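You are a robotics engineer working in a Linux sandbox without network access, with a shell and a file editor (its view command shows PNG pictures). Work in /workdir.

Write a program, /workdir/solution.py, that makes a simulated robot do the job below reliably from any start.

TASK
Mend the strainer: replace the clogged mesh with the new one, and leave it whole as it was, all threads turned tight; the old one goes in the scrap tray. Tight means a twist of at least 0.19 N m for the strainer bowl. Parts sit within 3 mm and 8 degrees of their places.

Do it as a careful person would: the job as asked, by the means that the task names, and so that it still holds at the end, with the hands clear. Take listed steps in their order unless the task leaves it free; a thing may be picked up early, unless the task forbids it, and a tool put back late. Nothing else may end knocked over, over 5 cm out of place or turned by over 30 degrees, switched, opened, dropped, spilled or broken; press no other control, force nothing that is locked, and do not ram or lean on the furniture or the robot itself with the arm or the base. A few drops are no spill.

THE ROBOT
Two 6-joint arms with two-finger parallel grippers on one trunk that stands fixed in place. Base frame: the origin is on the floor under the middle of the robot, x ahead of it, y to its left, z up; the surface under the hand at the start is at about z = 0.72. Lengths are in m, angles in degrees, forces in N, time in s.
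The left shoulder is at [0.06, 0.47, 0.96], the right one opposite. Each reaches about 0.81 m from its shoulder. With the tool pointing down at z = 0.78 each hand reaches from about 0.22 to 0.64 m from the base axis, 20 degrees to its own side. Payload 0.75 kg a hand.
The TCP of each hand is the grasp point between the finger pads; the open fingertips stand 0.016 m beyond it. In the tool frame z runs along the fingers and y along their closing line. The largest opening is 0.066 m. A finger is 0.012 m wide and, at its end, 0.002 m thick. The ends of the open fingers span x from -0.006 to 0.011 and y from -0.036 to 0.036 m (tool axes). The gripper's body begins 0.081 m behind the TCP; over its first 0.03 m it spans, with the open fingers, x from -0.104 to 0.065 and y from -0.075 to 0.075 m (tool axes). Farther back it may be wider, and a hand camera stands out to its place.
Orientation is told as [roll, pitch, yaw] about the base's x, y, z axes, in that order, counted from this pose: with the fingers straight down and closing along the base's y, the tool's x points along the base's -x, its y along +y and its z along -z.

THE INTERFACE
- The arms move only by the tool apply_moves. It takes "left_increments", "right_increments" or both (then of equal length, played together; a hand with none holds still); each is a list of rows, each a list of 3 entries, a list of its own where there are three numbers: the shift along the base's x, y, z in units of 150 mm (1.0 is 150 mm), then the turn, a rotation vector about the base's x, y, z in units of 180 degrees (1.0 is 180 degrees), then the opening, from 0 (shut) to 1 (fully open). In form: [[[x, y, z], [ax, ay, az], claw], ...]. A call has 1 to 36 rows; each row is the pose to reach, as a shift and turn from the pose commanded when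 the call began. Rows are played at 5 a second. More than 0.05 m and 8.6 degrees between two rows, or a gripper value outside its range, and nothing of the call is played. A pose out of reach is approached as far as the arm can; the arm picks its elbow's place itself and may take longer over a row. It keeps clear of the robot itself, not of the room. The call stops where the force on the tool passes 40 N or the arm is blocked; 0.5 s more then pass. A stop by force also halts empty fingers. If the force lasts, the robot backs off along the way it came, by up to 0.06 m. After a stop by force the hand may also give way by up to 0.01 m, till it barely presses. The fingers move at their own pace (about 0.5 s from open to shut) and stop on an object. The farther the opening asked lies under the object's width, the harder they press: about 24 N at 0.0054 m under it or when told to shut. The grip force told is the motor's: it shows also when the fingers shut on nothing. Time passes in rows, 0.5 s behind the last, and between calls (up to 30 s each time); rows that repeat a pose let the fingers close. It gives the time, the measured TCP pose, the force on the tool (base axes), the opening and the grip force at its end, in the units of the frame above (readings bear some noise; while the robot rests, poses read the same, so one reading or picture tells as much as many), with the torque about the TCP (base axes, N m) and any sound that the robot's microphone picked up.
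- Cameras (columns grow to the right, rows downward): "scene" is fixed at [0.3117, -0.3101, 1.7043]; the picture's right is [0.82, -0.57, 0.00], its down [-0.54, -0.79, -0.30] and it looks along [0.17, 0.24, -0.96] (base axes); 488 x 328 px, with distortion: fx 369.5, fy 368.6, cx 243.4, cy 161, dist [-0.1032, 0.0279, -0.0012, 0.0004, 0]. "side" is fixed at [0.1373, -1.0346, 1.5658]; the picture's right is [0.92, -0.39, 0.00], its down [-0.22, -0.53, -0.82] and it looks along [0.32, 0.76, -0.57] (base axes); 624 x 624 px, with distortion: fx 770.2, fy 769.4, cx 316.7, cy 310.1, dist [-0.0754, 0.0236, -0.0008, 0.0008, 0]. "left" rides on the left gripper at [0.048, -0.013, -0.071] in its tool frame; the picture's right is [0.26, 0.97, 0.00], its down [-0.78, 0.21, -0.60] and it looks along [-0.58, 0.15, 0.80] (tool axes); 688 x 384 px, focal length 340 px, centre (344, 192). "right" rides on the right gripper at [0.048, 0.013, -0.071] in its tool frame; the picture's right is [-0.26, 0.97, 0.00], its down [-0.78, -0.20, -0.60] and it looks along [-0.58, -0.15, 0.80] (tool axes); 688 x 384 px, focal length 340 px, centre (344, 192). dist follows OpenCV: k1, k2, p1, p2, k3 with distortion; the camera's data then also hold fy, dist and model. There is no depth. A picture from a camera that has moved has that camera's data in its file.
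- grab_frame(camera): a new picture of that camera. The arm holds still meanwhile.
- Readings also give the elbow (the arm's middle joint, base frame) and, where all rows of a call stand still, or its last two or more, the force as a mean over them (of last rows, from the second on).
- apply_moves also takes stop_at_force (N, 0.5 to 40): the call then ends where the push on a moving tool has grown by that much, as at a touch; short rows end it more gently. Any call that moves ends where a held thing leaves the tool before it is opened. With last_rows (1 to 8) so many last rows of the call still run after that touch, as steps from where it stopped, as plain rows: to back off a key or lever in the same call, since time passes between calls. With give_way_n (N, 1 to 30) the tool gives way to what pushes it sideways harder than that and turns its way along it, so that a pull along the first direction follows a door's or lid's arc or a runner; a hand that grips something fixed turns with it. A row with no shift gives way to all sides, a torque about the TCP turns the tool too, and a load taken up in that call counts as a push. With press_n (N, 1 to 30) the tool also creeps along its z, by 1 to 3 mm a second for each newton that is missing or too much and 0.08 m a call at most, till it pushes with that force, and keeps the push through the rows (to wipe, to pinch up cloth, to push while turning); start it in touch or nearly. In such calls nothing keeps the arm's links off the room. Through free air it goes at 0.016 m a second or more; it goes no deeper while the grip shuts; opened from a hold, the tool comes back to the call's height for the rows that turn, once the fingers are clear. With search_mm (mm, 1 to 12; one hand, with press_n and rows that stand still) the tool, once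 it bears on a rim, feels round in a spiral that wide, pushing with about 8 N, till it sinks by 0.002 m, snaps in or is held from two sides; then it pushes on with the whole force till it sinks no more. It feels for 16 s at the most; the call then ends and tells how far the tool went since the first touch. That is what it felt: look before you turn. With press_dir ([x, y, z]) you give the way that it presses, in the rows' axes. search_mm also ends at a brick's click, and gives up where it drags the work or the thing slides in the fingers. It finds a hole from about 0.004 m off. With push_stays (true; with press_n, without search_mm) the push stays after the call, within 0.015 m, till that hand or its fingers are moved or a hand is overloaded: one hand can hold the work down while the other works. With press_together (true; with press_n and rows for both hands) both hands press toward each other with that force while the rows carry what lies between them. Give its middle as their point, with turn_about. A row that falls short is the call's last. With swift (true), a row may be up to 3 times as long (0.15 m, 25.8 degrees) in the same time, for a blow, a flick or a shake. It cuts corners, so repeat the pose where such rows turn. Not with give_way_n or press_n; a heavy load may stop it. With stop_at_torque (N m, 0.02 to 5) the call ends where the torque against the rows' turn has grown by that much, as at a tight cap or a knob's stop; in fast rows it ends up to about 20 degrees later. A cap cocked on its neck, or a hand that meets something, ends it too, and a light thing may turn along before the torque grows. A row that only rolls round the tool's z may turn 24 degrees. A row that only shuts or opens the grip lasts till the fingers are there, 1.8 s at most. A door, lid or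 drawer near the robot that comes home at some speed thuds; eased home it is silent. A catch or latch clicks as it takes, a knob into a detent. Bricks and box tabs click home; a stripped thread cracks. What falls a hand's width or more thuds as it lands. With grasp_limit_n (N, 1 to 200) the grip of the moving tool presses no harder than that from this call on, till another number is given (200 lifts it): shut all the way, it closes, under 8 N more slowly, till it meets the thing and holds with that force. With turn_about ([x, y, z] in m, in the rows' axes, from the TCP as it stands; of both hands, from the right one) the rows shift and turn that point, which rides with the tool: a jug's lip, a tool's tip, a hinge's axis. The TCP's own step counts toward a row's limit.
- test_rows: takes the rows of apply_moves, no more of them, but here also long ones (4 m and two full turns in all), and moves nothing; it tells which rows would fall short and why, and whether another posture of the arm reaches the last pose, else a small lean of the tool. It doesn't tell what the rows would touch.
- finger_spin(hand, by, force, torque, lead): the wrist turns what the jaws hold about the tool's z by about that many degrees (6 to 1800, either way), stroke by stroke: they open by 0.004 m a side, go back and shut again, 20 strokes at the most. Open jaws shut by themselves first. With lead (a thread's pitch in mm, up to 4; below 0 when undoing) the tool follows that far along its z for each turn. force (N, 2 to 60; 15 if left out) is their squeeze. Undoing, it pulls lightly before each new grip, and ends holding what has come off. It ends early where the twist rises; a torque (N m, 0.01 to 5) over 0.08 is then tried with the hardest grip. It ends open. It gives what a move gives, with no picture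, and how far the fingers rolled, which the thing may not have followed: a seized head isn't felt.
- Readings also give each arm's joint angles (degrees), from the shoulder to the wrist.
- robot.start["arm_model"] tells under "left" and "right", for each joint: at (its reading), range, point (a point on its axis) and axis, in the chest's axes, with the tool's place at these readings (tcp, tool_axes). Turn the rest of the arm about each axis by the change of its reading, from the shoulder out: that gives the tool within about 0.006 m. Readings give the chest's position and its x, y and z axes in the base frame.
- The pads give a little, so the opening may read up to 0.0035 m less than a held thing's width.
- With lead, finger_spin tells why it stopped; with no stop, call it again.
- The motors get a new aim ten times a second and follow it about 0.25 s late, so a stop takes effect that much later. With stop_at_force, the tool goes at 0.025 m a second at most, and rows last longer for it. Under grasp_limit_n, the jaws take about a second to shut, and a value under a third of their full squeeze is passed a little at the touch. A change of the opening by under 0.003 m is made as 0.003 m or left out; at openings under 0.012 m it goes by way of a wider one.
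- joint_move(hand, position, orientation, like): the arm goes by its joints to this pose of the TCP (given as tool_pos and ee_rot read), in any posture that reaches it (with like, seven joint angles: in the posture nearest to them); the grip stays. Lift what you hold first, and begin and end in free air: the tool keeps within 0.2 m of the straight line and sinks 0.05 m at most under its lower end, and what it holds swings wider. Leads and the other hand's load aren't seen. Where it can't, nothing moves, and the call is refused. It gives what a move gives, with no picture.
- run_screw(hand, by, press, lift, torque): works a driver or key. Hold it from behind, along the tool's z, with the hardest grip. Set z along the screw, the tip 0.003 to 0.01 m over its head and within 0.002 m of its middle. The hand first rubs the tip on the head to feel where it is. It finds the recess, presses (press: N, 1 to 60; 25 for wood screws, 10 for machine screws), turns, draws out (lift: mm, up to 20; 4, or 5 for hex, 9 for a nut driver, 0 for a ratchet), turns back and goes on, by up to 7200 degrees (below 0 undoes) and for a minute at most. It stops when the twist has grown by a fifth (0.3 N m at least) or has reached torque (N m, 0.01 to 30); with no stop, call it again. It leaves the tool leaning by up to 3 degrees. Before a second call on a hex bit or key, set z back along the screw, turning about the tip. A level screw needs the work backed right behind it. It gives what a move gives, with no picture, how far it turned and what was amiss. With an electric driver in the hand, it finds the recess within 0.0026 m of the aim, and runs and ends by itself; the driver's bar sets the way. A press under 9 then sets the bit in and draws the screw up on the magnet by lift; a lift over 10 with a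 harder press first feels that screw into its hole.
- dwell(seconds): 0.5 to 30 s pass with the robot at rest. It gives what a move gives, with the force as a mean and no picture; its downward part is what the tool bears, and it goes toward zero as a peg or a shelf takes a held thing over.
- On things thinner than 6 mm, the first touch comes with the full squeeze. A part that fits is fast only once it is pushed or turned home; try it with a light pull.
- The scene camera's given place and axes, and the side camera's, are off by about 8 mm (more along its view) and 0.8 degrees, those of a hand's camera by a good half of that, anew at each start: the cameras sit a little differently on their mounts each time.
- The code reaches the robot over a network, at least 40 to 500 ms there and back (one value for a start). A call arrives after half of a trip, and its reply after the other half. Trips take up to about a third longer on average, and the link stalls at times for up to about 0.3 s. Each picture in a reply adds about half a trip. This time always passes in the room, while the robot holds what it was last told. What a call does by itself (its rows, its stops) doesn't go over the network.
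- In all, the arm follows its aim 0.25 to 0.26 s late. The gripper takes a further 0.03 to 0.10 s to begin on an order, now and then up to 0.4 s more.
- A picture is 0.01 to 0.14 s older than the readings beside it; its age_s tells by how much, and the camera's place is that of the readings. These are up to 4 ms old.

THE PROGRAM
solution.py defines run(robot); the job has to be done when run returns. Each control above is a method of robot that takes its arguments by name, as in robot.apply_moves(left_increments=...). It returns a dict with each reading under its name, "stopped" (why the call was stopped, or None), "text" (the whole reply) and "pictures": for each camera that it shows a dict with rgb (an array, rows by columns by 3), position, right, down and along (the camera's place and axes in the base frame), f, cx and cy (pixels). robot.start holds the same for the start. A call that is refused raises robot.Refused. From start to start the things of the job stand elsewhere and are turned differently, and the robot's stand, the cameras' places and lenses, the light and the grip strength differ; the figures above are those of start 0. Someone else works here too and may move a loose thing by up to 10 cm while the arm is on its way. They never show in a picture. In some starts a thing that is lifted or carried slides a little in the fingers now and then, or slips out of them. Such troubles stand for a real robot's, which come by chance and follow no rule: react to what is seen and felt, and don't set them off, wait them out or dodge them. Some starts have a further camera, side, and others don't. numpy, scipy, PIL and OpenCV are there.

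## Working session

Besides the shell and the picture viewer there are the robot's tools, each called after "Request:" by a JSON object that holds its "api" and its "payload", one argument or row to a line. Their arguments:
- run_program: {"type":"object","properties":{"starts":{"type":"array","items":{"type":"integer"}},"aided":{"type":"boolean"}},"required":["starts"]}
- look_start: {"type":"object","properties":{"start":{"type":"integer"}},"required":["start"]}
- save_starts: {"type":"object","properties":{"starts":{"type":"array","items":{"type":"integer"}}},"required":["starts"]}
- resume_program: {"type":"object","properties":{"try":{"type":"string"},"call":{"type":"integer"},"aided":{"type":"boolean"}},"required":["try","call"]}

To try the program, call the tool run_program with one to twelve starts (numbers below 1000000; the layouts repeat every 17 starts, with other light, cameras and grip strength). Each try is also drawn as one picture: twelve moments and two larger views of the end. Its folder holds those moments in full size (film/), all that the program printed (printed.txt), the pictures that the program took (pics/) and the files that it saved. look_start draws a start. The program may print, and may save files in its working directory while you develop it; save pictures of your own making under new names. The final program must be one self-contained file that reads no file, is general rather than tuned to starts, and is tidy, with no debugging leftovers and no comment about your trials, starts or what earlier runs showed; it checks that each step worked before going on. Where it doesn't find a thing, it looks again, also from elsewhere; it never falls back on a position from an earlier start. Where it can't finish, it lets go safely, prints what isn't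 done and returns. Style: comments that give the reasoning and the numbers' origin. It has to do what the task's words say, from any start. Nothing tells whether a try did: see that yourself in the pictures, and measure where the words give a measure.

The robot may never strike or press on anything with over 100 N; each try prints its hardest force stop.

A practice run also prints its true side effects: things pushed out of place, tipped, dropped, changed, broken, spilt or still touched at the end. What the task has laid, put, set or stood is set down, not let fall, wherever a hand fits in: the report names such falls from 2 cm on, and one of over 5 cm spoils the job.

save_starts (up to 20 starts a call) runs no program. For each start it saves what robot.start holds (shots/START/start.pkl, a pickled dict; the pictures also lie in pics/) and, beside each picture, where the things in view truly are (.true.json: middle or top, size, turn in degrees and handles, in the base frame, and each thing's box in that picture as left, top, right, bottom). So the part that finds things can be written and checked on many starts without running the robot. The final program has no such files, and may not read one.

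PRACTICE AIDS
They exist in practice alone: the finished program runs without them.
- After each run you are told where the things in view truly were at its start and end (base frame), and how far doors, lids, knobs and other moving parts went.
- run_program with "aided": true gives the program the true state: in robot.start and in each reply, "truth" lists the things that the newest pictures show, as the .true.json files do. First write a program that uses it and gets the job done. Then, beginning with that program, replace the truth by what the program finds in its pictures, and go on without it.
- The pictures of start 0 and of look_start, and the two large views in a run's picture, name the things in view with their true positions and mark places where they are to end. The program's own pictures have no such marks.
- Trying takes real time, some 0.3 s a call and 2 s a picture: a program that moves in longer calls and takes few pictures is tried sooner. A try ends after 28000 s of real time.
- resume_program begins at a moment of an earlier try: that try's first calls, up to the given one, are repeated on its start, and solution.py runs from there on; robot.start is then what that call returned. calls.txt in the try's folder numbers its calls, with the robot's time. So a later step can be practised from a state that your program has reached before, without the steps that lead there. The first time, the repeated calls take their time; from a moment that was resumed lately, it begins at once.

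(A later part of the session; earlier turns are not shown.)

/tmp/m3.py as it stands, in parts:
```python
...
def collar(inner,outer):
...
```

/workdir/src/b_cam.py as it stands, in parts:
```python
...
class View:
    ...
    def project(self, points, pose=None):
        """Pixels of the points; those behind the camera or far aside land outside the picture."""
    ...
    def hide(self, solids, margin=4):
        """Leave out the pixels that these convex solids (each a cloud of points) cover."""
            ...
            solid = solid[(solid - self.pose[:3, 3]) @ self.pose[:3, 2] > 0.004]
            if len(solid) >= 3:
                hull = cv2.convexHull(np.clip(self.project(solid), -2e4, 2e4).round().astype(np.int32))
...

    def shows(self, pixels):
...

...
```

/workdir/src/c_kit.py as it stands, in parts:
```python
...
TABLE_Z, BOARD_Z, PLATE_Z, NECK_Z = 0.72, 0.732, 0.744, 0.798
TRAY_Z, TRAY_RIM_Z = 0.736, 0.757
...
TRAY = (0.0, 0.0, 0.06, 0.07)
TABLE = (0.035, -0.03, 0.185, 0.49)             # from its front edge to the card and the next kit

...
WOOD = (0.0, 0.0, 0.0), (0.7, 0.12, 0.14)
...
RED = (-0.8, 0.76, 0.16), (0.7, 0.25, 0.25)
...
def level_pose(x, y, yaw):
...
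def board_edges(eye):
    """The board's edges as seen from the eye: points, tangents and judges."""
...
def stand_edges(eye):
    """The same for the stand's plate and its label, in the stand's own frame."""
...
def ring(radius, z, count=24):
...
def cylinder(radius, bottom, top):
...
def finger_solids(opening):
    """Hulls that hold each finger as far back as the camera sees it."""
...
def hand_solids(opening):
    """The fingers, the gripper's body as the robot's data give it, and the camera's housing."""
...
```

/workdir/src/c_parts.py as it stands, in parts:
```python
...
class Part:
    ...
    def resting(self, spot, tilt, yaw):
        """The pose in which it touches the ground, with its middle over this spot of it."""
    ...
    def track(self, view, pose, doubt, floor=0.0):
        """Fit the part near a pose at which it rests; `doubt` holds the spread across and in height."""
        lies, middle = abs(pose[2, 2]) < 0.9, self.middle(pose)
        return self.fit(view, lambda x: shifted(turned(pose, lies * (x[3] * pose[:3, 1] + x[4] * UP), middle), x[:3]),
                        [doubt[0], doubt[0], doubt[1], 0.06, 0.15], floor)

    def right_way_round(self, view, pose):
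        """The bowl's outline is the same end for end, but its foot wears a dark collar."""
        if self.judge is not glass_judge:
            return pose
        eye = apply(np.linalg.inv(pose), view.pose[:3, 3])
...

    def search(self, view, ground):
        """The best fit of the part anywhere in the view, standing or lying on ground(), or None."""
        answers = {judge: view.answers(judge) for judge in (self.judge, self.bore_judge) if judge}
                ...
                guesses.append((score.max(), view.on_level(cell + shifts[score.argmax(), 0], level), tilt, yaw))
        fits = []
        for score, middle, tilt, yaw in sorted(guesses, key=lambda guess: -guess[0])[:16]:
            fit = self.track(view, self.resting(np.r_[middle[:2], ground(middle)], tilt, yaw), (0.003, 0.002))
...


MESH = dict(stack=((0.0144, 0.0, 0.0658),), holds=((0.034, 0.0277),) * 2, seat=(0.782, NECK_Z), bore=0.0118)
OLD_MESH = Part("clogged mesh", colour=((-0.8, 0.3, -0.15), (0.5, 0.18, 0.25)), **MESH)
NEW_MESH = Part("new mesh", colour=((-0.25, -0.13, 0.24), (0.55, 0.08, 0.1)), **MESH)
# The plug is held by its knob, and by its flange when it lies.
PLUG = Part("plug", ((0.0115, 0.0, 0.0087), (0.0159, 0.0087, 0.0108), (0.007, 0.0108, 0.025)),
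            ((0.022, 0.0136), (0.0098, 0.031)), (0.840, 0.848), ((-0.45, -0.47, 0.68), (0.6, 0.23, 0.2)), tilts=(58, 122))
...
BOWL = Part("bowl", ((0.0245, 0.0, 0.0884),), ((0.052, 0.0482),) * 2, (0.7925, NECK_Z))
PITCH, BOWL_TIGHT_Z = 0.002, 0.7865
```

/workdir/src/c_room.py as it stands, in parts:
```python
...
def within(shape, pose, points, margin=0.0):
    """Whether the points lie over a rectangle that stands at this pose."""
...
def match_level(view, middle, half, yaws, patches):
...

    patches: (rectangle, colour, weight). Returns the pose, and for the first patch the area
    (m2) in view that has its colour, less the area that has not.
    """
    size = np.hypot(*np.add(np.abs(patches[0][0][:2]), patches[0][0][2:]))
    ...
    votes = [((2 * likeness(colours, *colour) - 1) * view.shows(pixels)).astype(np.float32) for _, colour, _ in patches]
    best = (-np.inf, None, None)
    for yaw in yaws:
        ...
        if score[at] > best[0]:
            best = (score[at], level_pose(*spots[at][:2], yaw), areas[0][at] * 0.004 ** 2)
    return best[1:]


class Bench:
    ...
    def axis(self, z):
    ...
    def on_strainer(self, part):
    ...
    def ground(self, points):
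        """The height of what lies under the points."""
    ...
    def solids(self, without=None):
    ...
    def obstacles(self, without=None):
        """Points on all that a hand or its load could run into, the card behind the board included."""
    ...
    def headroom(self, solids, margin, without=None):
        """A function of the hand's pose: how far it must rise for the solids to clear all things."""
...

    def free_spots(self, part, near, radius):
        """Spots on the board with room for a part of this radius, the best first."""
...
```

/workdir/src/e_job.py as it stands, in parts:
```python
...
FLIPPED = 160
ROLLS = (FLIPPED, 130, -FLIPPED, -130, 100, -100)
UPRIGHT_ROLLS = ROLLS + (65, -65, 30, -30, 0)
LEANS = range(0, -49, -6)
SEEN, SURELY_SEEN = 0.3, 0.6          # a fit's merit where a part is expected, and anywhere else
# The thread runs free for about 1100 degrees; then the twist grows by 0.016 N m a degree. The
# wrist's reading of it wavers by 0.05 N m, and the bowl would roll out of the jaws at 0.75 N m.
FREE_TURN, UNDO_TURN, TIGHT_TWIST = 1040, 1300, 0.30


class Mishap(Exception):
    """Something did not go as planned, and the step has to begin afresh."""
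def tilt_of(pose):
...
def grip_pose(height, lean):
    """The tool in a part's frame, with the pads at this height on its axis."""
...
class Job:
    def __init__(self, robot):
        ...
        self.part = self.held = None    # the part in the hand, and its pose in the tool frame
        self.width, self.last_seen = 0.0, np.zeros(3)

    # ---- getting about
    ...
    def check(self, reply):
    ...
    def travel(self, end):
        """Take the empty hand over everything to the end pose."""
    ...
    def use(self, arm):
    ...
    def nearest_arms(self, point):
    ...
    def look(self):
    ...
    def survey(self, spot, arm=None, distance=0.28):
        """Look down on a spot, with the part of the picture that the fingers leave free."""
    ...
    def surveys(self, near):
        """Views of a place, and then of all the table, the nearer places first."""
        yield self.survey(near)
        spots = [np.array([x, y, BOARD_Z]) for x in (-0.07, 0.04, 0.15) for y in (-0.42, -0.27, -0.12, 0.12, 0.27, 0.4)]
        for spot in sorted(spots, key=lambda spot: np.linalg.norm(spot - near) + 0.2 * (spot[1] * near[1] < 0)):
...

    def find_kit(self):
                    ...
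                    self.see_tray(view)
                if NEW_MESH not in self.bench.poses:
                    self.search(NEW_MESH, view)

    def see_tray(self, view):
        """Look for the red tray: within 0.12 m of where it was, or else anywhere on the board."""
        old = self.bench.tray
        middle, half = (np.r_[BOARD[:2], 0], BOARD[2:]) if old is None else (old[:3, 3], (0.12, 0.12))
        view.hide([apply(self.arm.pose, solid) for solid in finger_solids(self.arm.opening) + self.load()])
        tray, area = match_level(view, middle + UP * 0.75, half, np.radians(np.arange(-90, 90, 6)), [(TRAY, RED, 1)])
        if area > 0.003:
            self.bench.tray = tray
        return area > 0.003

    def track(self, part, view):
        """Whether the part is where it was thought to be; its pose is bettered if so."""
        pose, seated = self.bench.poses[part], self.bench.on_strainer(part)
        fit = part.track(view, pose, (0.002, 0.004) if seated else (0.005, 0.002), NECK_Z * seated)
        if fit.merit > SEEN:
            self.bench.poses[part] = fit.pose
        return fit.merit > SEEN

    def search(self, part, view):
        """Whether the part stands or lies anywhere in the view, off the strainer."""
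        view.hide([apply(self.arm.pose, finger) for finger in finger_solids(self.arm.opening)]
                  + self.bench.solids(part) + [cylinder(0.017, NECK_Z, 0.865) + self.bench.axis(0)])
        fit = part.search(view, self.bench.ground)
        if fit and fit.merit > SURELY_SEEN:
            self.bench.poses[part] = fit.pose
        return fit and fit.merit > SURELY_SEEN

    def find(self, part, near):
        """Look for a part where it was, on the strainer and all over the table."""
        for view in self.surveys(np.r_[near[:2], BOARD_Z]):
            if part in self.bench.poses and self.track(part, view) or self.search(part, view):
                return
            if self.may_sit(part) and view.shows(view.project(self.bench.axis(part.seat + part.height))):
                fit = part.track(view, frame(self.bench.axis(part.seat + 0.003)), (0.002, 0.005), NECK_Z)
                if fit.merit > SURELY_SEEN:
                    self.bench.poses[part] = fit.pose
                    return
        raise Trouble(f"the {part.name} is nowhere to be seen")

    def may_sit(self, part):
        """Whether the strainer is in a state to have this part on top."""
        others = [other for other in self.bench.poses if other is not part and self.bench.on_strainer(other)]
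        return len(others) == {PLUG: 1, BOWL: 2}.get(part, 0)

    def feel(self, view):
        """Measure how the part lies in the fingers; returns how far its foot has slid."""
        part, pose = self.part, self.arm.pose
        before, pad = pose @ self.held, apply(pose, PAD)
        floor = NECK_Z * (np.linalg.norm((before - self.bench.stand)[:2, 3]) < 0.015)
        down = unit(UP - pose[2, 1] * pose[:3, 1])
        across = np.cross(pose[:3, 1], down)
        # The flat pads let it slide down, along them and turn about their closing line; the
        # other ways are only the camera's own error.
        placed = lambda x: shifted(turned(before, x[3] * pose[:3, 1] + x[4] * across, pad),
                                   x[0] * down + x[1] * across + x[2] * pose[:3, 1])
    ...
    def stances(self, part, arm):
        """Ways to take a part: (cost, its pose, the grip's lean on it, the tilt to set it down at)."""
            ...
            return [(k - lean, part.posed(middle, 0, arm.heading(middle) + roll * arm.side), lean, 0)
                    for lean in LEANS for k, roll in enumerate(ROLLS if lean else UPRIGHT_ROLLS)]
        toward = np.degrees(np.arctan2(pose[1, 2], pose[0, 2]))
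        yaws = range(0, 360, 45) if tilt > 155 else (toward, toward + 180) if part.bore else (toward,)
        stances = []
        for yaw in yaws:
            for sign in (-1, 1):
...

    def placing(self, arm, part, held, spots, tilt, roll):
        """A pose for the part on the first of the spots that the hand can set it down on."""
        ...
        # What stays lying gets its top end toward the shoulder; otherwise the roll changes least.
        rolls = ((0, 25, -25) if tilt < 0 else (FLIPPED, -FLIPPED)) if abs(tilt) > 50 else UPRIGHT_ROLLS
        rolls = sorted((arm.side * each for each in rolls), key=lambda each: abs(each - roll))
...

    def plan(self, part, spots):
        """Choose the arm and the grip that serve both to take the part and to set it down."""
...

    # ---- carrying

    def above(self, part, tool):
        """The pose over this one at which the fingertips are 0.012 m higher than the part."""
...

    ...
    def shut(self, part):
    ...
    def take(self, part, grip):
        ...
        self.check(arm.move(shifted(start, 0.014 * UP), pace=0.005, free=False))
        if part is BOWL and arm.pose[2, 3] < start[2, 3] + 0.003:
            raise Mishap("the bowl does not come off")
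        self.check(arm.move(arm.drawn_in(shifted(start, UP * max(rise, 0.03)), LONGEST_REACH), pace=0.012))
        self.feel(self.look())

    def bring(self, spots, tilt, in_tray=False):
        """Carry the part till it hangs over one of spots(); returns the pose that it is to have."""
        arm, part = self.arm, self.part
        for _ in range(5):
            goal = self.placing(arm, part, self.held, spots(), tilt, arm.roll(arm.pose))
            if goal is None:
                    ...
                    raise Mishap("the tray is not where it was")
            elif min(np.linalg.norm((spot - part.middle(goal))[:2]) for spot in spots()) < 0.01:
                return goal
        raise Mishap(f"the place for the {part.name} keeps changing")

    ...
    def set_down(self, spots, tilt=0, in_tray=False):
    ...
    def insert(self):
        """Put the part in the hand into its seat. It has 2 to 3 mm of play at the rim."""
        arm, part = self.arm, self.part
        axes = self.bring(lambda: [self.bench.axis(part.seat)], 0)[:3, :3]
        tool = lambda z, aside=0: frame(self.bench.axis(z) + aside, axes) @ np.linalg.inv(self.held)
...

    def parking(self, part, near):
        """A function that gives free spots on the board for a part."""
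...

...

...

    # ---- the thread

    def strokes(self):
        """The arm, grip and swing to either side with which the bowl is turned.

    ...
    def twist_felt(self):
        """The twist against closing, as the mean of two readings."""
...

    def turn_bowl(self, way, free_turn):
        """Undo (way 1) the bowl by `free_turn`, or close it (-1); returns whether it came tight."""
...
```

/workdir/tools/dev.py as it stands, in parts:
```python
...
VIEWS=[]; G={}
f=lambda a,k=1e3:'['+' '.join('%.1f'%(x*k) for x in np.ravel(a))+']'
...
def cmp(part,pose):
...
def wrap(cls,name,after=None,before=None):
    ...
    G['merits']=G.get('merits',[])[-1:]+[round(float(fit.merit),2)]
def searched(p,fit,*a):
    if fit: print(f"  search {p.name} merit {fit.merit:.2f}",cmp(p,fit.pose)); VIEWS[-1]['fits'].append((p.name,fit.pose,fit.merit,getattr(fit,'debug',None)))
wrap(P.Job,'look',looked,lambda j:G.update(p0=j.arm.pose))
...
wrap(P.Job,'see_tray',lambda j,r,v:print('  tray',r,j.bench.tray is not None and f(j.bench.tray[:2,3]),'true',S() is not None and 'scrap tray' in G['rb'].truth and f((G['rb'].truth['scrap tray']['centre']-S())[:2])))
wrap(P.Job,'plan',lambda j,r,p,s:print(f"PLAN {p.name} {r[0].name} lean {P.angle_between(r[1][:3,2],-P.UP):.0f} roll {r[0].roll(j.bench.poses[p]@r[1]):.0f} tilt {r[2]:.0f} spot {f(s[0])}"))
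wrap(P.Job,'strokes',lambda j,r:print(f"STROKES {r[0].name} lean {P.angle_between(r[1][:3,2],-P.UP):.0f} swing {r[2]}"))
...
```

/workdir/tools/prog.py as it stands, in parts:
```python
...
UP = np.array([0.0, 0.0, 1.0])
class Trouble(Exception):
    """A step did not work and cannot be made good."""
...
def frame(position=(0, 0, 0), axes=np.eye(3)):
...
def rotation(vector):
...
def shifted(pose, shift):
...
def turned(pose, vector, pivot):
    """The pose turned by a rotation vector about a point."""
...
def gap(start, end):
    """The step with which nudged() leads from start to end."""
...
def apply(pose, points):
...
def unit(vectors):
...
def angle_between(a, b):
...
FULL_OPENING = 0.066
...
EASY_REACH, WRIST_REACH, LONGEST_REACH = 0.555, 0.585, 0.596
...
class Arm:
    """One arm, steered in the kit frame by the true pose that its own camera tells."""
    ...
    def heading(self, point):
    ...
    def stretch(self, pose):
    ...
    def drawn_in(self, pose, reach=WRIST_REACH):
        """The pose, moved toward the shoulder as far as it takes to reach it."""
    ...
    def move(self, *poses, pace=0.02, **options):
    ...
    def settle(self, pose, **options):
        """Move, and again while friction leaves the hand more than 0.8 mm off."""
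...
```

```bash
cd /workdir; python3 - <<'E'
def edit(p,*pairs):
    s=open(p).read()
    for a,b in pairs:
        assert s.count(a)==1,(p,a[:60],s.count(a)); s=s.replace(a,b)
    open(p,'w').write(s)
def between(p,a,b,new):
    s=open(p).read(); i=s.index(a); j=s.index(b,i) if b else len(s); open(p,'w').write(s[:i]+new+s[j:])
edit('src/b_cam.py',("if len(solid) >= 3:","if len(solid):"))
edit('src/c_kit.py',("TABLE = (0.035, -0.03, 0.185, 0.49) ","TABLE = (0.035, -0.04, 0.185, 0.48) "))
edit('src/c_parts.py',
('''        """Fit the part near a pose at which it rests; `doubt` holds the spread across and in height."""
        lies, middle = abs(pose[2, 2]) < 0.9, self.middle(pose)
        return self.fit(view, lambda x: shifted(turned(pose, lies * (x[3] * pose[:3, 1] + x[4] * UP), middle), x[:3]),
                        [doubt[0], doubt[0], doubt[1], 0.06, 0.15], floor)
''','''        """Fit the part near a pose at which it rests; `doubt` holds the spread across, up and in angle."""
        ways = np.array([0.4 * pose[:3, 1], UP]) if abs(pose[2, 2]) < 0.9 else 0.03 * np.eye(3)[:2]
        return self.fit(view, lambda x: shifted(turned(pose, x[3:] @ ways, self.middle(pose)), x[:3]),
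                        np.array(doubt)[[0, 0, 1, 2, 2]], floor)
'''),
('''        """The bowl's outline is the same end for end, but its foot wears a dark collar."""
        if self.judge is not glass_judge:
''','''        """A lying bowl's outline is the same end for end, but its foot wears a dark collar."""
        if self.judge is not glass_judge or pose[2, 2] > 0.9:
'''),
('''        """The best fit of the part anywhere in the view, standing or lying on ground(), or None."""''',
 '''        """Fits of the part anywhere in the view, standing or lying on ground(), the best first."""'''))
between('src/c_parts.py',"        fits = []\n        for score, middle","\n\nMESH = dict",'''        guesses.sort(key=lambda guess: -guess[0])
        fits = []
        for tilt in {tilt for tilt, _ in self.rests}:
            for score, middle, _, yaw in [guess for guess in guesses if guess[2] == tilt][:10 if tilt else 4]:
                fit = self.track(view, self.resting(np.r_[middle[:2], ground(middle)], tilt, yaw), (0.003, 0.002, 0.15))
                fit.merit, fit.pose = (2 * fit.merit + score) / 3, self.right_way_round(view, fit.pose)
                fits.append(fit)
        return sorted(fits, key=lambda fit: -fit.merit)
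''')
edit('src/c_room.py',
('''    patches: (rectangle, colour, weight). Returns the pose, and for the first patch the area
    (m2) in view that has its colour, less the area that has not.
''','''    patches: (rectangle, colour, weight). Returns the pose, and the area (m2) of the first
    patch that is seen to have its colour.
'''),
('''            best = (score[at], level_pose(*spots[at][:2], yaw), areas[0][at] * 0.004 ** 2)
    return best[1:]
''','''            best = (score[at], level_pose(*spots[at][:2], yaw))
    return best[1], 0.004 ** 2 * (votes[0] > 0)[within(patches[0][0], best[1], grid)].sum()
'''),("best = (-np.inf, None, None)","best = (-np.inf, None)"))
between('src/c_room.py',"    def free_spots",None,'''    def free_spots(self, part, near, radius, shoulder):
        """Spots on the board with room for a part of this radius, the best first."""
        room = 0.002 * cv2.distanceTransform(np.pad(self.bare, 1).astype(np.uint8), cv2.DIST_L2, 5)[1:-1, 1:-1]
        spots, room = self.spots[::8, ::8].reshape(-1, 3), room[::8, ::8].ravel()
        apart = np.linalg.norm(spots[:, None, :2] - self.obstacles(part)[:, :2], axis=2).min(1)
        free = (room > radius + 0.008) & (apart > radius + 0.015) & (self.ground(spots) == BOARD_Z)
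        if not free.any():
            raise Trouble(f"there is no room on the board for the {part.name}")
        # Best is a short way, with elbow room, where upright fingers reach with ease (0.53 m from
        # the shoulder), and not by the front edge, where things would roll off.
        cost = (np.linalg.norm((spots - near)[:, :2], axis=1) + 2 * np.clip(radius + 0.04 - apart, 0, None)
                + 2 * np.clip(np.linalg.norm((spots - shoulder)[:, :2], axis=1) - 0.53, 0, None) + np.clip(-spots[:, 0], 0, None))
        return spots[free][np.argsort(cost[free])][:40]


''')
J='src/e_job.py'
edit(J,("SEEN, SURELY_SEEN = 0.3, 0.6          # a fit's merit where a part is expected, and anywhere else",
"SEEN, SURELY_SEEN = 0.35, 0.55          # a fit's merit where a part is expected, and anywhere else"),
('''# The thread runs free for about 1100 degrees; then the twist grows by 0.016 N m a degree. The
# wrist's reading of it wavers by 0.05 N m, and the bowl would roll out of the jaws at 0.75 N m.
FREE_TURN, UNDO_TURN, TIGHT_TWIST = 1040, 1300, 0.30
''','''# The thread runs free for three turns, and may catch up to a turn late. Then the twist grows by
# 0.016 N m a degree to 0.3 N m, and steeply beyond. The wrist's reading of it wavers by
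# 0.05 N m, and the bowl would roll out of the jaws at 0.75 N m.
FREE_TURN, UNDO_TURN, LONGEST_TURN, TIGHT_TWIST = 1040, 1300, 1560, 0.30
'''),
('''        self.width, self.last_seen = 0.0, np.zeros(3)
''','''        self.width = 0.0                # what the opening reads while that part is held
        self.last_seen = np.zeros(3)    # where it was taken, or where it slipped out
        self.turned = 0                 # degrees by which the bowl has been turned in this go
'''),
('''                if NEW_MESH not in self.bench.poses:
                    self.search(NEW_MESH, view)
''','''                if NEW_MESH not in self.bench.poses:
                    self.search(NEW_MESH, view)
        # Nothing is taken apart before the new mesh and the place for the old one are known.
        if self.bench.tray is None:
            self.find_tray()
        if NEW_MESH not in self.bench.poses:
            self.find(NEW_MESH)
'''),
('''np.radians(np.arange(-90, 90, 6)), [(TRAY, RED, 1)])
        if area > 0.003:
            self.bench.tray = tray
        return area > 0.003
''','''np.radians(np.arange(-90, 90, 6)),
                                 [(TRAY, RED, 1), (TRAY, WOOD, -1)])
        # An eighth of the tray must show; the old mesh alone is smaller than that.
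        if area > 0.002:
            self.bench.tray = tray
        return area > 0.002

    def find_tray(self):
        if not any(map(self.see_tray, self.surveys((self.bench.stand if self.bench.tray is None else self.bench.tray)[:3, 3]))):
            raise Trouble("the scrap tray is nowhere to be seen")
'''),
("        yield self.survey(near)\n","        yield self.survey(np.r_[near[:2], BOARD_Z])\n"),
("(0.002, 0.004) if seated else (0.005, 0.002), NECK_Z * seated)","(0.002, 0.004, 0.15) if seated else (0.005, 0.002, 0.15), NECK_Z * seated)"))
between(J,"    def search(self","    def may_sit",'''    def search(self, part, view):
        """Whether the part stands or lies anywhere in the view, off the strainer."""
        bench, eye = self.bench, view.pose[:3, 3]
        # The edges of board and stand are left out, or their corners would pass for a lying part.
        known = np.vstack([board_edges(eye)[0], apply(bench.stand, stand_edges(eye)[0])])
        view.hide([apply(self.arm.pose, finger) for finger in finger_solids(self.arm.opening)] + list(known[:, None])
                  + bench.solids(part) + [cylinder(0.017, NECK_Z, 0.865) + bench.axis(0)])
        fits = [fit for fit in part.search(view, bench.ground) if fit.merit > SURELY_SEEN]
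        if not fits:
            return False
        # One outline can suit several poses, so a view from 0.07 m aside decides among them.
        spot = part.middle(fits[0].pose)
        aside = 0.07 * unit(np.cross(UP, spot - self.nearest_arms(spot)[0].shoulder))
        view = self.survey(np.r_[(spot + aside * np.sign(aside @ (spot - eye)))[:2], BOARD_Z])
        best = max((part.track(view, fit.pose, (0.002, 0.002, 0.04)) for fit in fits), key=lambda fit: fit.merit)
        if best.merit > SEEN:
            bench.poses[part] = best.pose
        return best.merit > SEEN

    def find(self, part):
        """Look for a part where it was, on the strainer and all over the table."""
        bench = self.bench
        for view in self.surveys(part.middle(bench.poses[part]) if part in bench.poses else self.last_seen):
            if part in bench.poses and self.track(part, view):
                return
            if self.may_sit(part) and view.shows(view.project(bench.axis(part.seat + part.height))):
                # It may have fallen back into its seat, and sit there askew.
                fit = part.track(view, frame(bench.axis(part.seat + 0.003)), (0.002, 0.005, 3), NECK_Z)
                if fit.merit > SURELY_SEEN:
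                    bench.poses[part] = fit.pose
                    return
            if self.search(part, view):
                return
        raise Trouble(f"the {part.name} is nowhere to be seen")

''')
edit(J,("        yaws = range(0, 360, 45) if tilt > 155 else (toward, toward + 180) if part.bore else (toward,)\n        stances = []\n        for yaw in yaws:",
"        stances = []\n        for yaw in (toward, toward + 180) if part.bore else (toward,):"),
("for k, roll in enumerate(ROLLS if lean else UPRIGHT_ROLLS)]","for k, roll in enumerate(ROLLS)]"),
('''ROLLS = (FLIPPED, 130, -FLIPPED, -130, 100, -100)
UPRIGHT_ROLLS = ROLLS + (65, -65, 30, -30, 0)
''','''ROLLS = (FLIPPED, -FLIPPED, 130, -130, 100, -100, 65, -65, 30, -30, 0)
'''),("if abs(tilt) > 50 else UPRIGHT_ROLLS","if abs(tilt) > 50 else ROLLS"))
between(J,"    def plan(self","    # ---- carrying",'''    def plan(self, part, spots, failed):
        """The arm, grip and tilt with which to take the part and set it on one of spots(arm), or None."""
        pose, hand = self.bench.poses[part], hand_solids(FULL_OPENING)
        height, self.width = part.holds[int(tilt_of(pose) >= 25)]
        places, ways = {arm: spots(arm) for arm in self.arms}, []
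        for rank, arm in enumerate(self.nearest_arms(pose[:3, 3])):
            spot = places[arm][0]
            for cost, stance, lean, tilt in self.stances(part, arm):
                grip = grip_pose(height, lean)
                take, put = stance @ grip, part.resting(spot, tilt, arm.heading(spot) + FLIPPED * arm.side) @ grip
                # A millimetre of stretch past the easy reach counts as much as a degree of lean.
                cost += 7 * rank + 1000 * min(0.05, sum(max(0, arm.stretch(tool) - EASY_REACH) for tool in (take, put)))
                # What has gone wrong once, as by glare, is tried from another side the next time.
                cost += 15 * sum(np.linalg.norm(gap(take, tool)[3:]) < 0.3 for tool in failed)
                if arm.stretch(take) <= WRIST_REACH:
                    ways.append((cost, arm, stance, grip, tilt))
        beside = self.bench.headroom(hand, 0.004, part)
        for _, arm, stance, grip, tilt in sorted(ways, key=lambda way: way[0]):
            take, held = stance @ grip, np.linalg.inv(grip)
            if (beside(take) <= 0 and self.fits(arm, take, beside, self.bench.headroom(hand + [apply(held, part.cloud)], 0.012, part))
                    and self.placing(arm, part, held, places[arm], tilt, arm.roll(take)) is not None):
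                self.bench.poses[part] = stance
                return arm, grip, tilt
        return None

''')
edit(J,('''        if part is BOWL and arm.pose[2, 3] < start[2, 3] + 0.003:
            raise Mishap("the bowl does not come off")
''','''        if part is BOWL and arm.pose[2, 3] < start[2, 3] + 0.003:
            self.recover()
            self.unscrew()
            raise Mishap("the bowl's thread still held it")
'''),
("one of spots(); returns","one of spots(arm); returns"),
("self.held, spots(), tilt","self.held, spots(arm), tilt"),
('''            elif min(np.linalg.norm((spot - part.middle(goal))[:2]) for spot in spots()) < 0.01:
''','''            if np.linalg.norm((spots(arm) - part.middle(goal))[:, :2], axis=1).min() < 0.02:
'''),
("self.bring(lambda: [self.bench.axis(part.seat)], 0)","self.bring(self.seating(part), 0)"))
between(J,"    def parking(self","    # ---- the thread",'''    def seating(self, part):
        return lambda arm: [self.bench.axis(part.seat)]

    def parking(self, part, near, lies=False):
        return lambda arm: self.bench.free_spots(part, near, np.hypot(part.radius, lies * part.height / 2), arm.shoulder)

    def recover(self):
        """After a mishap: set down what is held, open the hand and raise it."""
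        arm, part = self.arm, self.part
        if part and arm.opening >= self.width - 0.004:
            pose = arm.pose @ self.held
            if np.linalg.norm(pose[:3, 3] - self.last_seen) > 0.008:
                lies = tilt_of(pose) > 50
                try:
                    return self.set_down(self.parking(part, pose[:3, 3], lies), 90 * lies)
                except (Mishap, Trouble):
                    if self.part:
                        # No good place is within reach, so it goes down on whatever is under it.
                        drop = self.bench.headroom(hand_solids(self.width) + self.load(), 0)(arm.pose)
                        arm.move(shifted(arm.pose, UP * min(drop, 0)), pace=0.006, free=False)
            else:
                self.bench.poses[part] = pose
        if self.part:
            self.last_seen, self.part = arm.pose[:3, 3], None
        arm.set_claw(1.0)
        arm.move(arm.drawn_in(shifted(arm.pose, 0.04 * UP)), pace=0.01, free=False)
        arm.doubt_kit(0.003, 0.001)

    def carry(self, part, spots, put, done):
        """Take a part to one of spots(arm) and put() it there, till done() holds for what is seen."""
        sure, failed = self.bench.on_strainer(part), []
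        for _ in range(10):
            way = None
            try:
                if not sure:
                    self.find(part)
                if done():
                    return
                pose = self.bench.poses[part]
                lies = tilt_of(pose) >= 25
                direct = not lies and self.plan(part, spots, failed)
                # What lies, or cannot go straight to its place, is first stood up on the board.
                places = self.parking(part, pose[:3, 3] if lies else self.bench.axis(0), lies)
                way = direct or self.plan(part, places, failed)
                if not way:
                    self.make_room(part)
                    continue
                arm, grip, tilt = way
                failed.append(self.bench.poses[part] @ grip)
                self.use(arm)
                self.take(part, grip)
                put() if direct else self.set_down(places, tilt)
                failed.pop()
                sure = True
            except Mishap as mishap:
                print(f"Trying again: {mishap}.")
                self.recover()
                sure = False
        raise Trouble(f"the {part.name} could not be put in its place")

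    def make_room(self, part):
        """Move away the nearest loose part that may keep the hand from this one."""
        poses, spot = self.bench.poses, part.middle(self.bench.poses[part])
        distance = lambda other: np.linalg.norm((other.middle(poses[other]) - spot)[:2])
        others = [other for other in (BOWL, NEW_MESH) if other is not part and other in poses
                  and not self.bench.on_strainer(other) and distance(other) < 0.14]
        if not others:
            raise Trouble(f"no hand gets at the {part.name} where it is")
        other = min(others, key=distance)
        spots = self.parking(other, np.array([-0.06, spot[1] - 0.3 * np.sign(spot[1]), 0]))
        self.carry(other, spots, lambda: self.set_down(spots), lambda: distance(other) > 0.14 and tilt_of(poses[other]) < 25)

    def park(self, part):
        spots = self.parking(part, self.bench.axis(0) + 0.05 * unit(self.nearest_arms(np.zeros(3))[0].shoulder * [0, 1, 0]))
        self.carry(part, spots, lambda: self.set_down(spots),
                   lambda: not self.bench.on_strainer(part) and tilt_of(self.bench.poses[part]) < 25)

    def scrap(self, part):
        self.find_tray()
        spots = lambda arm: self.bench.tray[:3, 3] + np.vstack([TRAY_Z * UP, ring(0.015, TRAY_Z, 4)])
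        self.carry(part, spots, lambda: self.set_down(spots, in_tray=True),
                   lambda: within(TRAY, self.bench.tray, part.middle(self.bench.poses[part]), -0.012))

    def seat(self, part):
        def done():
            pose = self.bench.poses[part]
            off = pose[:3, 3] - self.bench.axis(part.seat)
            return tilt_of(pose) < 8 and np.hypot(*off[:2]) < 0.004 and abs(off[2]) < 0.003
        self.carry(part, self.seating(part), self.insert, done)

''')
between(J,"    def turn_bowl",None,'''    def turn_bowl(self, way, fast):
        """Undo the bowl (way 1) or close it (-1), stroke by stroke; returns whether it came tight."""
        arm, grip, swing = self.strokes()
        self.use(arm)
        self.width, heading = BOWL.holds[0][1], arm.heading(self.bench.axis(0))
        # How far the bowl stands over its tight height follows from how far it has been turned.
        level = lambda: np.clip((BOWL_TIGHT_Z if way > 0 else BOWL.seat) + way * PITCH * self.turned / 360, BOWL_TIGHT_Z, BOWL.seat)
        tool = lambda roll: frame(self.bench.axis(level()), rotation(UP * np.radians(heading + roll))) @ grip
        self.travel(self.above(BOWL, tool(0)))
        self.look()
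        self.check(arm.move(self.above(BOWL, tool(0)), tool(0), pace=0.008))
        roll, drags, twist = 0, [], 0
        while twist < TIGHT_TWIST and self.turned < (UNDO_TURN if way > 0 else LONGEST_TURN):
            self.swing(tool(roll), -way * swing - roll)
            self.check(arm.reply)
            roll = -way * swing
            self.look()
            self.check(arm.settle(tool(roll)))
            self.shut(BOWL)
            pose = arm.pose
            while way * roll < swing and twist < TIGHT_TWIST:
                # Near the end of the thread it goes in steps of 5 degrees, and 2 once the twist rises.
                step = 2 if twist > 0.15 else max(5, fast * (FREE_TURN - self.turned))
                angle, z = min(swing - way * roll, 2 * swing if way > 0 else step), level()
                roll, self.turned = roll + way * angle, self.turned + angle
                pose = self.swing(pose, way * angle, level() - z, **({"stop_at_torque": 0.4} if way < 0 and angle > 5 else {}))
                if arm.reply["stopped"] or arm.opening < self.width - 0.003:
                    self.turned -= angle
                    raise Mishap(arm.reply["stopped"] or "the bowl slipped in the fingers")
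                if way < 0:
                    # What the wrist reads while the thread runs free is its own friction.
                    drags.append(self.twist_felt())
                    twist = drags[-1] - np.clip(np.percentile(drags, 25), 0.03, 0.15)
            self.check(arm.set_claw(1.0))
            arm.doubt_kit(0.001, 0.0003)
            self.look()
        self.swing(tool(roll), -roll)
        self.bench.poses[BOWL] = frame(self.bench.axis(level()))
        self.check(arm.move(self.above(BOWL, tool(0)), pace=0.01))
        return twist >= TIGHT_TWIST

    def work_thread(self, way):
        """Turn the bowl all the way; returns whether it came tight, and whether it is seen to be down."""
        self.turned = 0
        for attempt in range(5):
            try:
                tight = self.turn_bowl(way, fast=attempt == 0)
                if not self.track(BOWL, self.look()):
                    self.find(BOWL)
                down = self.bench.poses[BOWL][2, 3] < (BOWL_TIGHT_Z + BOWL.seat) / 2
                return tight, down and self.bench.on_strainer(BOWL)
            except Mishap as mishap:
                print(f"Trying again: {mishap}.")
                self.recover()
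                self.find(BOWL)
                if not self.bench.on_strainer(BOWL):
                    return False, False
        raise Trouble("the bowl cannot be turned")

    def unscrew(self):
        if all(self.work_thread(1)[1] for _ in range(3)):
            raise Trouble("the bowl's thread does not come undone")

    def close(self):
        """Put the bowl on and screw it down; if its thread does not take, begin anew."""
        for _ in range(3):
            self.seat(BOWL)
            if all(self.work_thread(-1)):
                return
            print("Trying again: the bowl did not come down tight.")
            if self.bench.on_strainer(BOWL):
                self.unscrew()
                self.park(BOWL)
        raise Trouble("the bowl's thread does not come tight")


def run(robot):
    job = Job(robot)
    steps = [("find the kit", job.find_kit),
             ("unscrew the bowl", job.unscrew),
             ("take the bowl off", lambda: job.park(BOWL)),
             ("take the plug off", lambda: job.park(PLUG)),
             ("put the clogged mesh in the scrap tray", lambda: job.scrap(OLD_MESH)),
             ("put the new mesh in", lambda: job.seat(NEW_MESH)),
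             ("put the plug back", lambda: job.seat(PLUG)),
             ("screw the bowl back on tight", job.close),
             ("see that the clogged mesh is still in the tray", lambda: job.scrap(OLD_MESH)),
             ("draw the hand back", job.rest)]
    failures = (Trouble, Mishap, robot.Refused)
    try:
        while steps:
            steps[0][1]()
            steps.pop(0)
        print("The strainer is mended.")
    except failures as failure:
        print(f"Giving up: {failure}. Not done: {'; '.join(name for name, _ in steps)}.")
        for step in (job.recover, job.rest) if job.arm else ():
            try:
                step()
            except failures as failure:
                print(f"The hand could not be drawn back: {failure}.")
''')
edit('tools/dev.py',
('''def searched(p,fit,*a):
    if fit: print(f"  search {p.name} merit {fit.merit:.2f}",cmp(p,fit.pose)); VIEWS''','''def searched(p,fits,*a):
    for fit in fits[:1]: print(f"  search {p.name} merit {fit.merit:.2f}",cmp(p,fit.pose)); VIEWS'''),
('''wrap(P.Job,'plan',lambda j,r,p,s:print(f"PLAN {p.name} {r[0].name} lean {P.angle_between(r[1][:3,2],-P.UP):.0f} roll {r[0].roll(j.bench.poses[p]@r[1]):.0f} tilt {r[2]:.0f} spot {f(s[0])}"))''',
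'''wrap(P.Job,'plan',lambda j,r,p,s,fl:print(f"PLAN {p.name} {r[0].name} lean {P.angle_between(r[1][:3,2],-P.UP):.0f} roll {r[0].roll(j.bench.poses[p]@r[1]):.0f} tilt {r[2]:.0f} spot {f(s(r[0])[0])}" if r else f"PLAN {p.name} NONE"))
wrap(P.Job,'search',lambda j,r,p,v:r and print(f"  FOUND {p.name}",cmp(p,j.bench.poses[p])))
wrap(P.Job,'work_thread',lambda j,r,w:print(f"THREAD {w} {r} turned {j.turned}"))'''))
E
tools/build.sh; python3 -c "import sys; sys.path.insert(0,'tools'); import dev"
cat > /tmp/p1.py <<'E'
import sys,time; sys.path.insert(0,'/workdir/tools')
from pv import *
P.Arm.find_mount=lambda s,p:None
class R: start=pickle.load(open('/workdir/shots/0/start.pkl','rb'))
LAY={0:(.513,-.08),1:(.413,-.03),2:(.463,-.08),3:(.413,-.13),9:(.463,-.03),10:(.463,.07)}
bare=pickle.load(open('/workdir/runs/027_start136/bare.pkl','rb'))
def job(l):
    j=P.Job(R)
    for a in j.arms: a.into_kit=P.frame([-LAY[l][0],-LAY[l][1],0])
    j.bench.tray=P.frame([.07,-.25,0]); j.bench.bare=bare.copy(); return j
def fake_carry(j,log):
    def carry(part,spots,put,done):
        for _ in range(6):
            if done(): return
            pose=j.bench.poses[part]; lies=P.tilt_of(pose)>=25
            direct=not lies and j.plan(part,spots,[])
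            places=j.parking(part,pose[:3,3] if lies else j.bench.axis(0),lies)
            way=direct or j.plan(part,places,[])
            if not way: log.append('ROOM'); j.make_room(part); continue
            arm,grip,tilt=way; take=j.bench.poses.pop(part)@grip
            goal=j.placing(arm,part,np.linalg.inv(grip),(spots if direct else places)(arm),tilt,arm.roll(take))
            if 0<abs(tilt)<50: goal=part.resting(np.r_[goal[:2,3],P.BOARD_Z],0,0)
            j.bench.poses[part]=goal
            log.append('%s%s:%s%.0f/%.0f%s(%.0f,%.0f)'%('' if direct else '*',part.name[:3],arm.name[0],P.angle_between(grip[:3,2],-P.UP),arm.roll(take),' t%.0f'%tilt if tilt else '',*goal[:2,3]*1e3))
        raise P.Trouble('loop')
    j.carry=carry; j.find_tray=lambda:None
def free(j,part,pose):
    c=P.apply(pose,part.cloud); o=j.bench.obstacles(part)
    return np.linalg.norm(c[:,None,:2]-o[:,:2],axis=2).min()>.004 and (j.bench.ground(c)==j.bench.ground(part.middle(pose))).all() and P.within(P.TABLE,np.eye(4),c).all() and np.hypot(*part.middle(pose)[:2])>.05
if __name__=='__main__':
  for l in LAY:
    j=job(l); log=[]; fake_carry(j,log); j.bench.poses[P.NEW_MESH]=P.frame([.05,.22,P.BOARD_Z]); t=time.time()
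    try: j.park(P.BOWL); j.park(P.PLUG); j.scrap(P.OLD_MESH); j.seat(P.NEW_MESH); j.seat(P.PLUG); j.seat(P.BOWL)
    except P.Trouble as e: log.append('FAIL '+str(e))
    print(l,'%.1fs'%(time.time()-t),*log)
E
python3 /tmp/p1.py
```

```text
0 0.5s bow:r12/-158(2,-130) plu:r18/-158(-62,-130) clo:r12/-158(70,-250) new:l48/153(0,0) plu:r18/-157(0,0) bow:r18/-157(0,0)
1 0.4s bow:r6/-159(2,-130) plu:r6/-159(82,-130) clo:r6/-159(70,-250) new:l18/157(0,0) plu:r6/159(0,0) bow:r6/-159(0,0)
2 0.4s bow:r6/-159(2,-130) plu:r6/-159(66,-130) clo:r6/-159(70,-250) new:l42/154(0,0) plu:r6/159(0,0) bow:r6/-159(0,0)
3 0.4s bow:r0/-160(2,-130) plu:r0/-160(82,-130) clo:r0/-160(70,-250) new:l48/152(0,0) plu:r0/160(0,0) bow:r0/-160(0,0)
9 0.4s bow:r12/-158(2,-130) plu:r18/-158(-62,-130) clo:r12/-158(70,-250) new:l30/155(0,0) plu:r18/157(0,0) bow:r12/-158(0,0)
10 0.4s bow:l6/159(2,142) plu:l6/159(66,158) clo:r36/-156(70,-250) new:l6/128(0,0) plu:l6/-128(0,0) bow:l6/159(0,0)
```

```bash
cd /workdir; ls; wc -l src/*; cat solution.py; cat tools/build.sh; cat tools/ev.sh
```

```text
old
pics
runs
shots
solution.py
src
start0
tools
view
   80 src/a_geom.py
  196 src/b_cam.py
  105 src/c_kit.py
  202 src/c_parts.py
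  117 src/c_room.py
  311 src/d_arm.py
  611 src/e_job.py
 1622 total
import sys; sys.path.insert(0,'/workdir/tools')
from dev import run
#!/bin/bash
cat /workdir/src/[a-y]_*.py > /workdir/tools/prog.py
#!/bin/bash
for d in /workdir/runs/$1_*; do echo "## $(basename $d)"; sed -e 's/  */ /g' -e 's/\[ /[/g' -e 's/ \]/]/g' -e 's/array//g' $d/printed.txt | grep -E "${2:-EVENT |TROUBLE|Error|FINAL|TIGHT}" | cut -c1-${3:-220}; done
```

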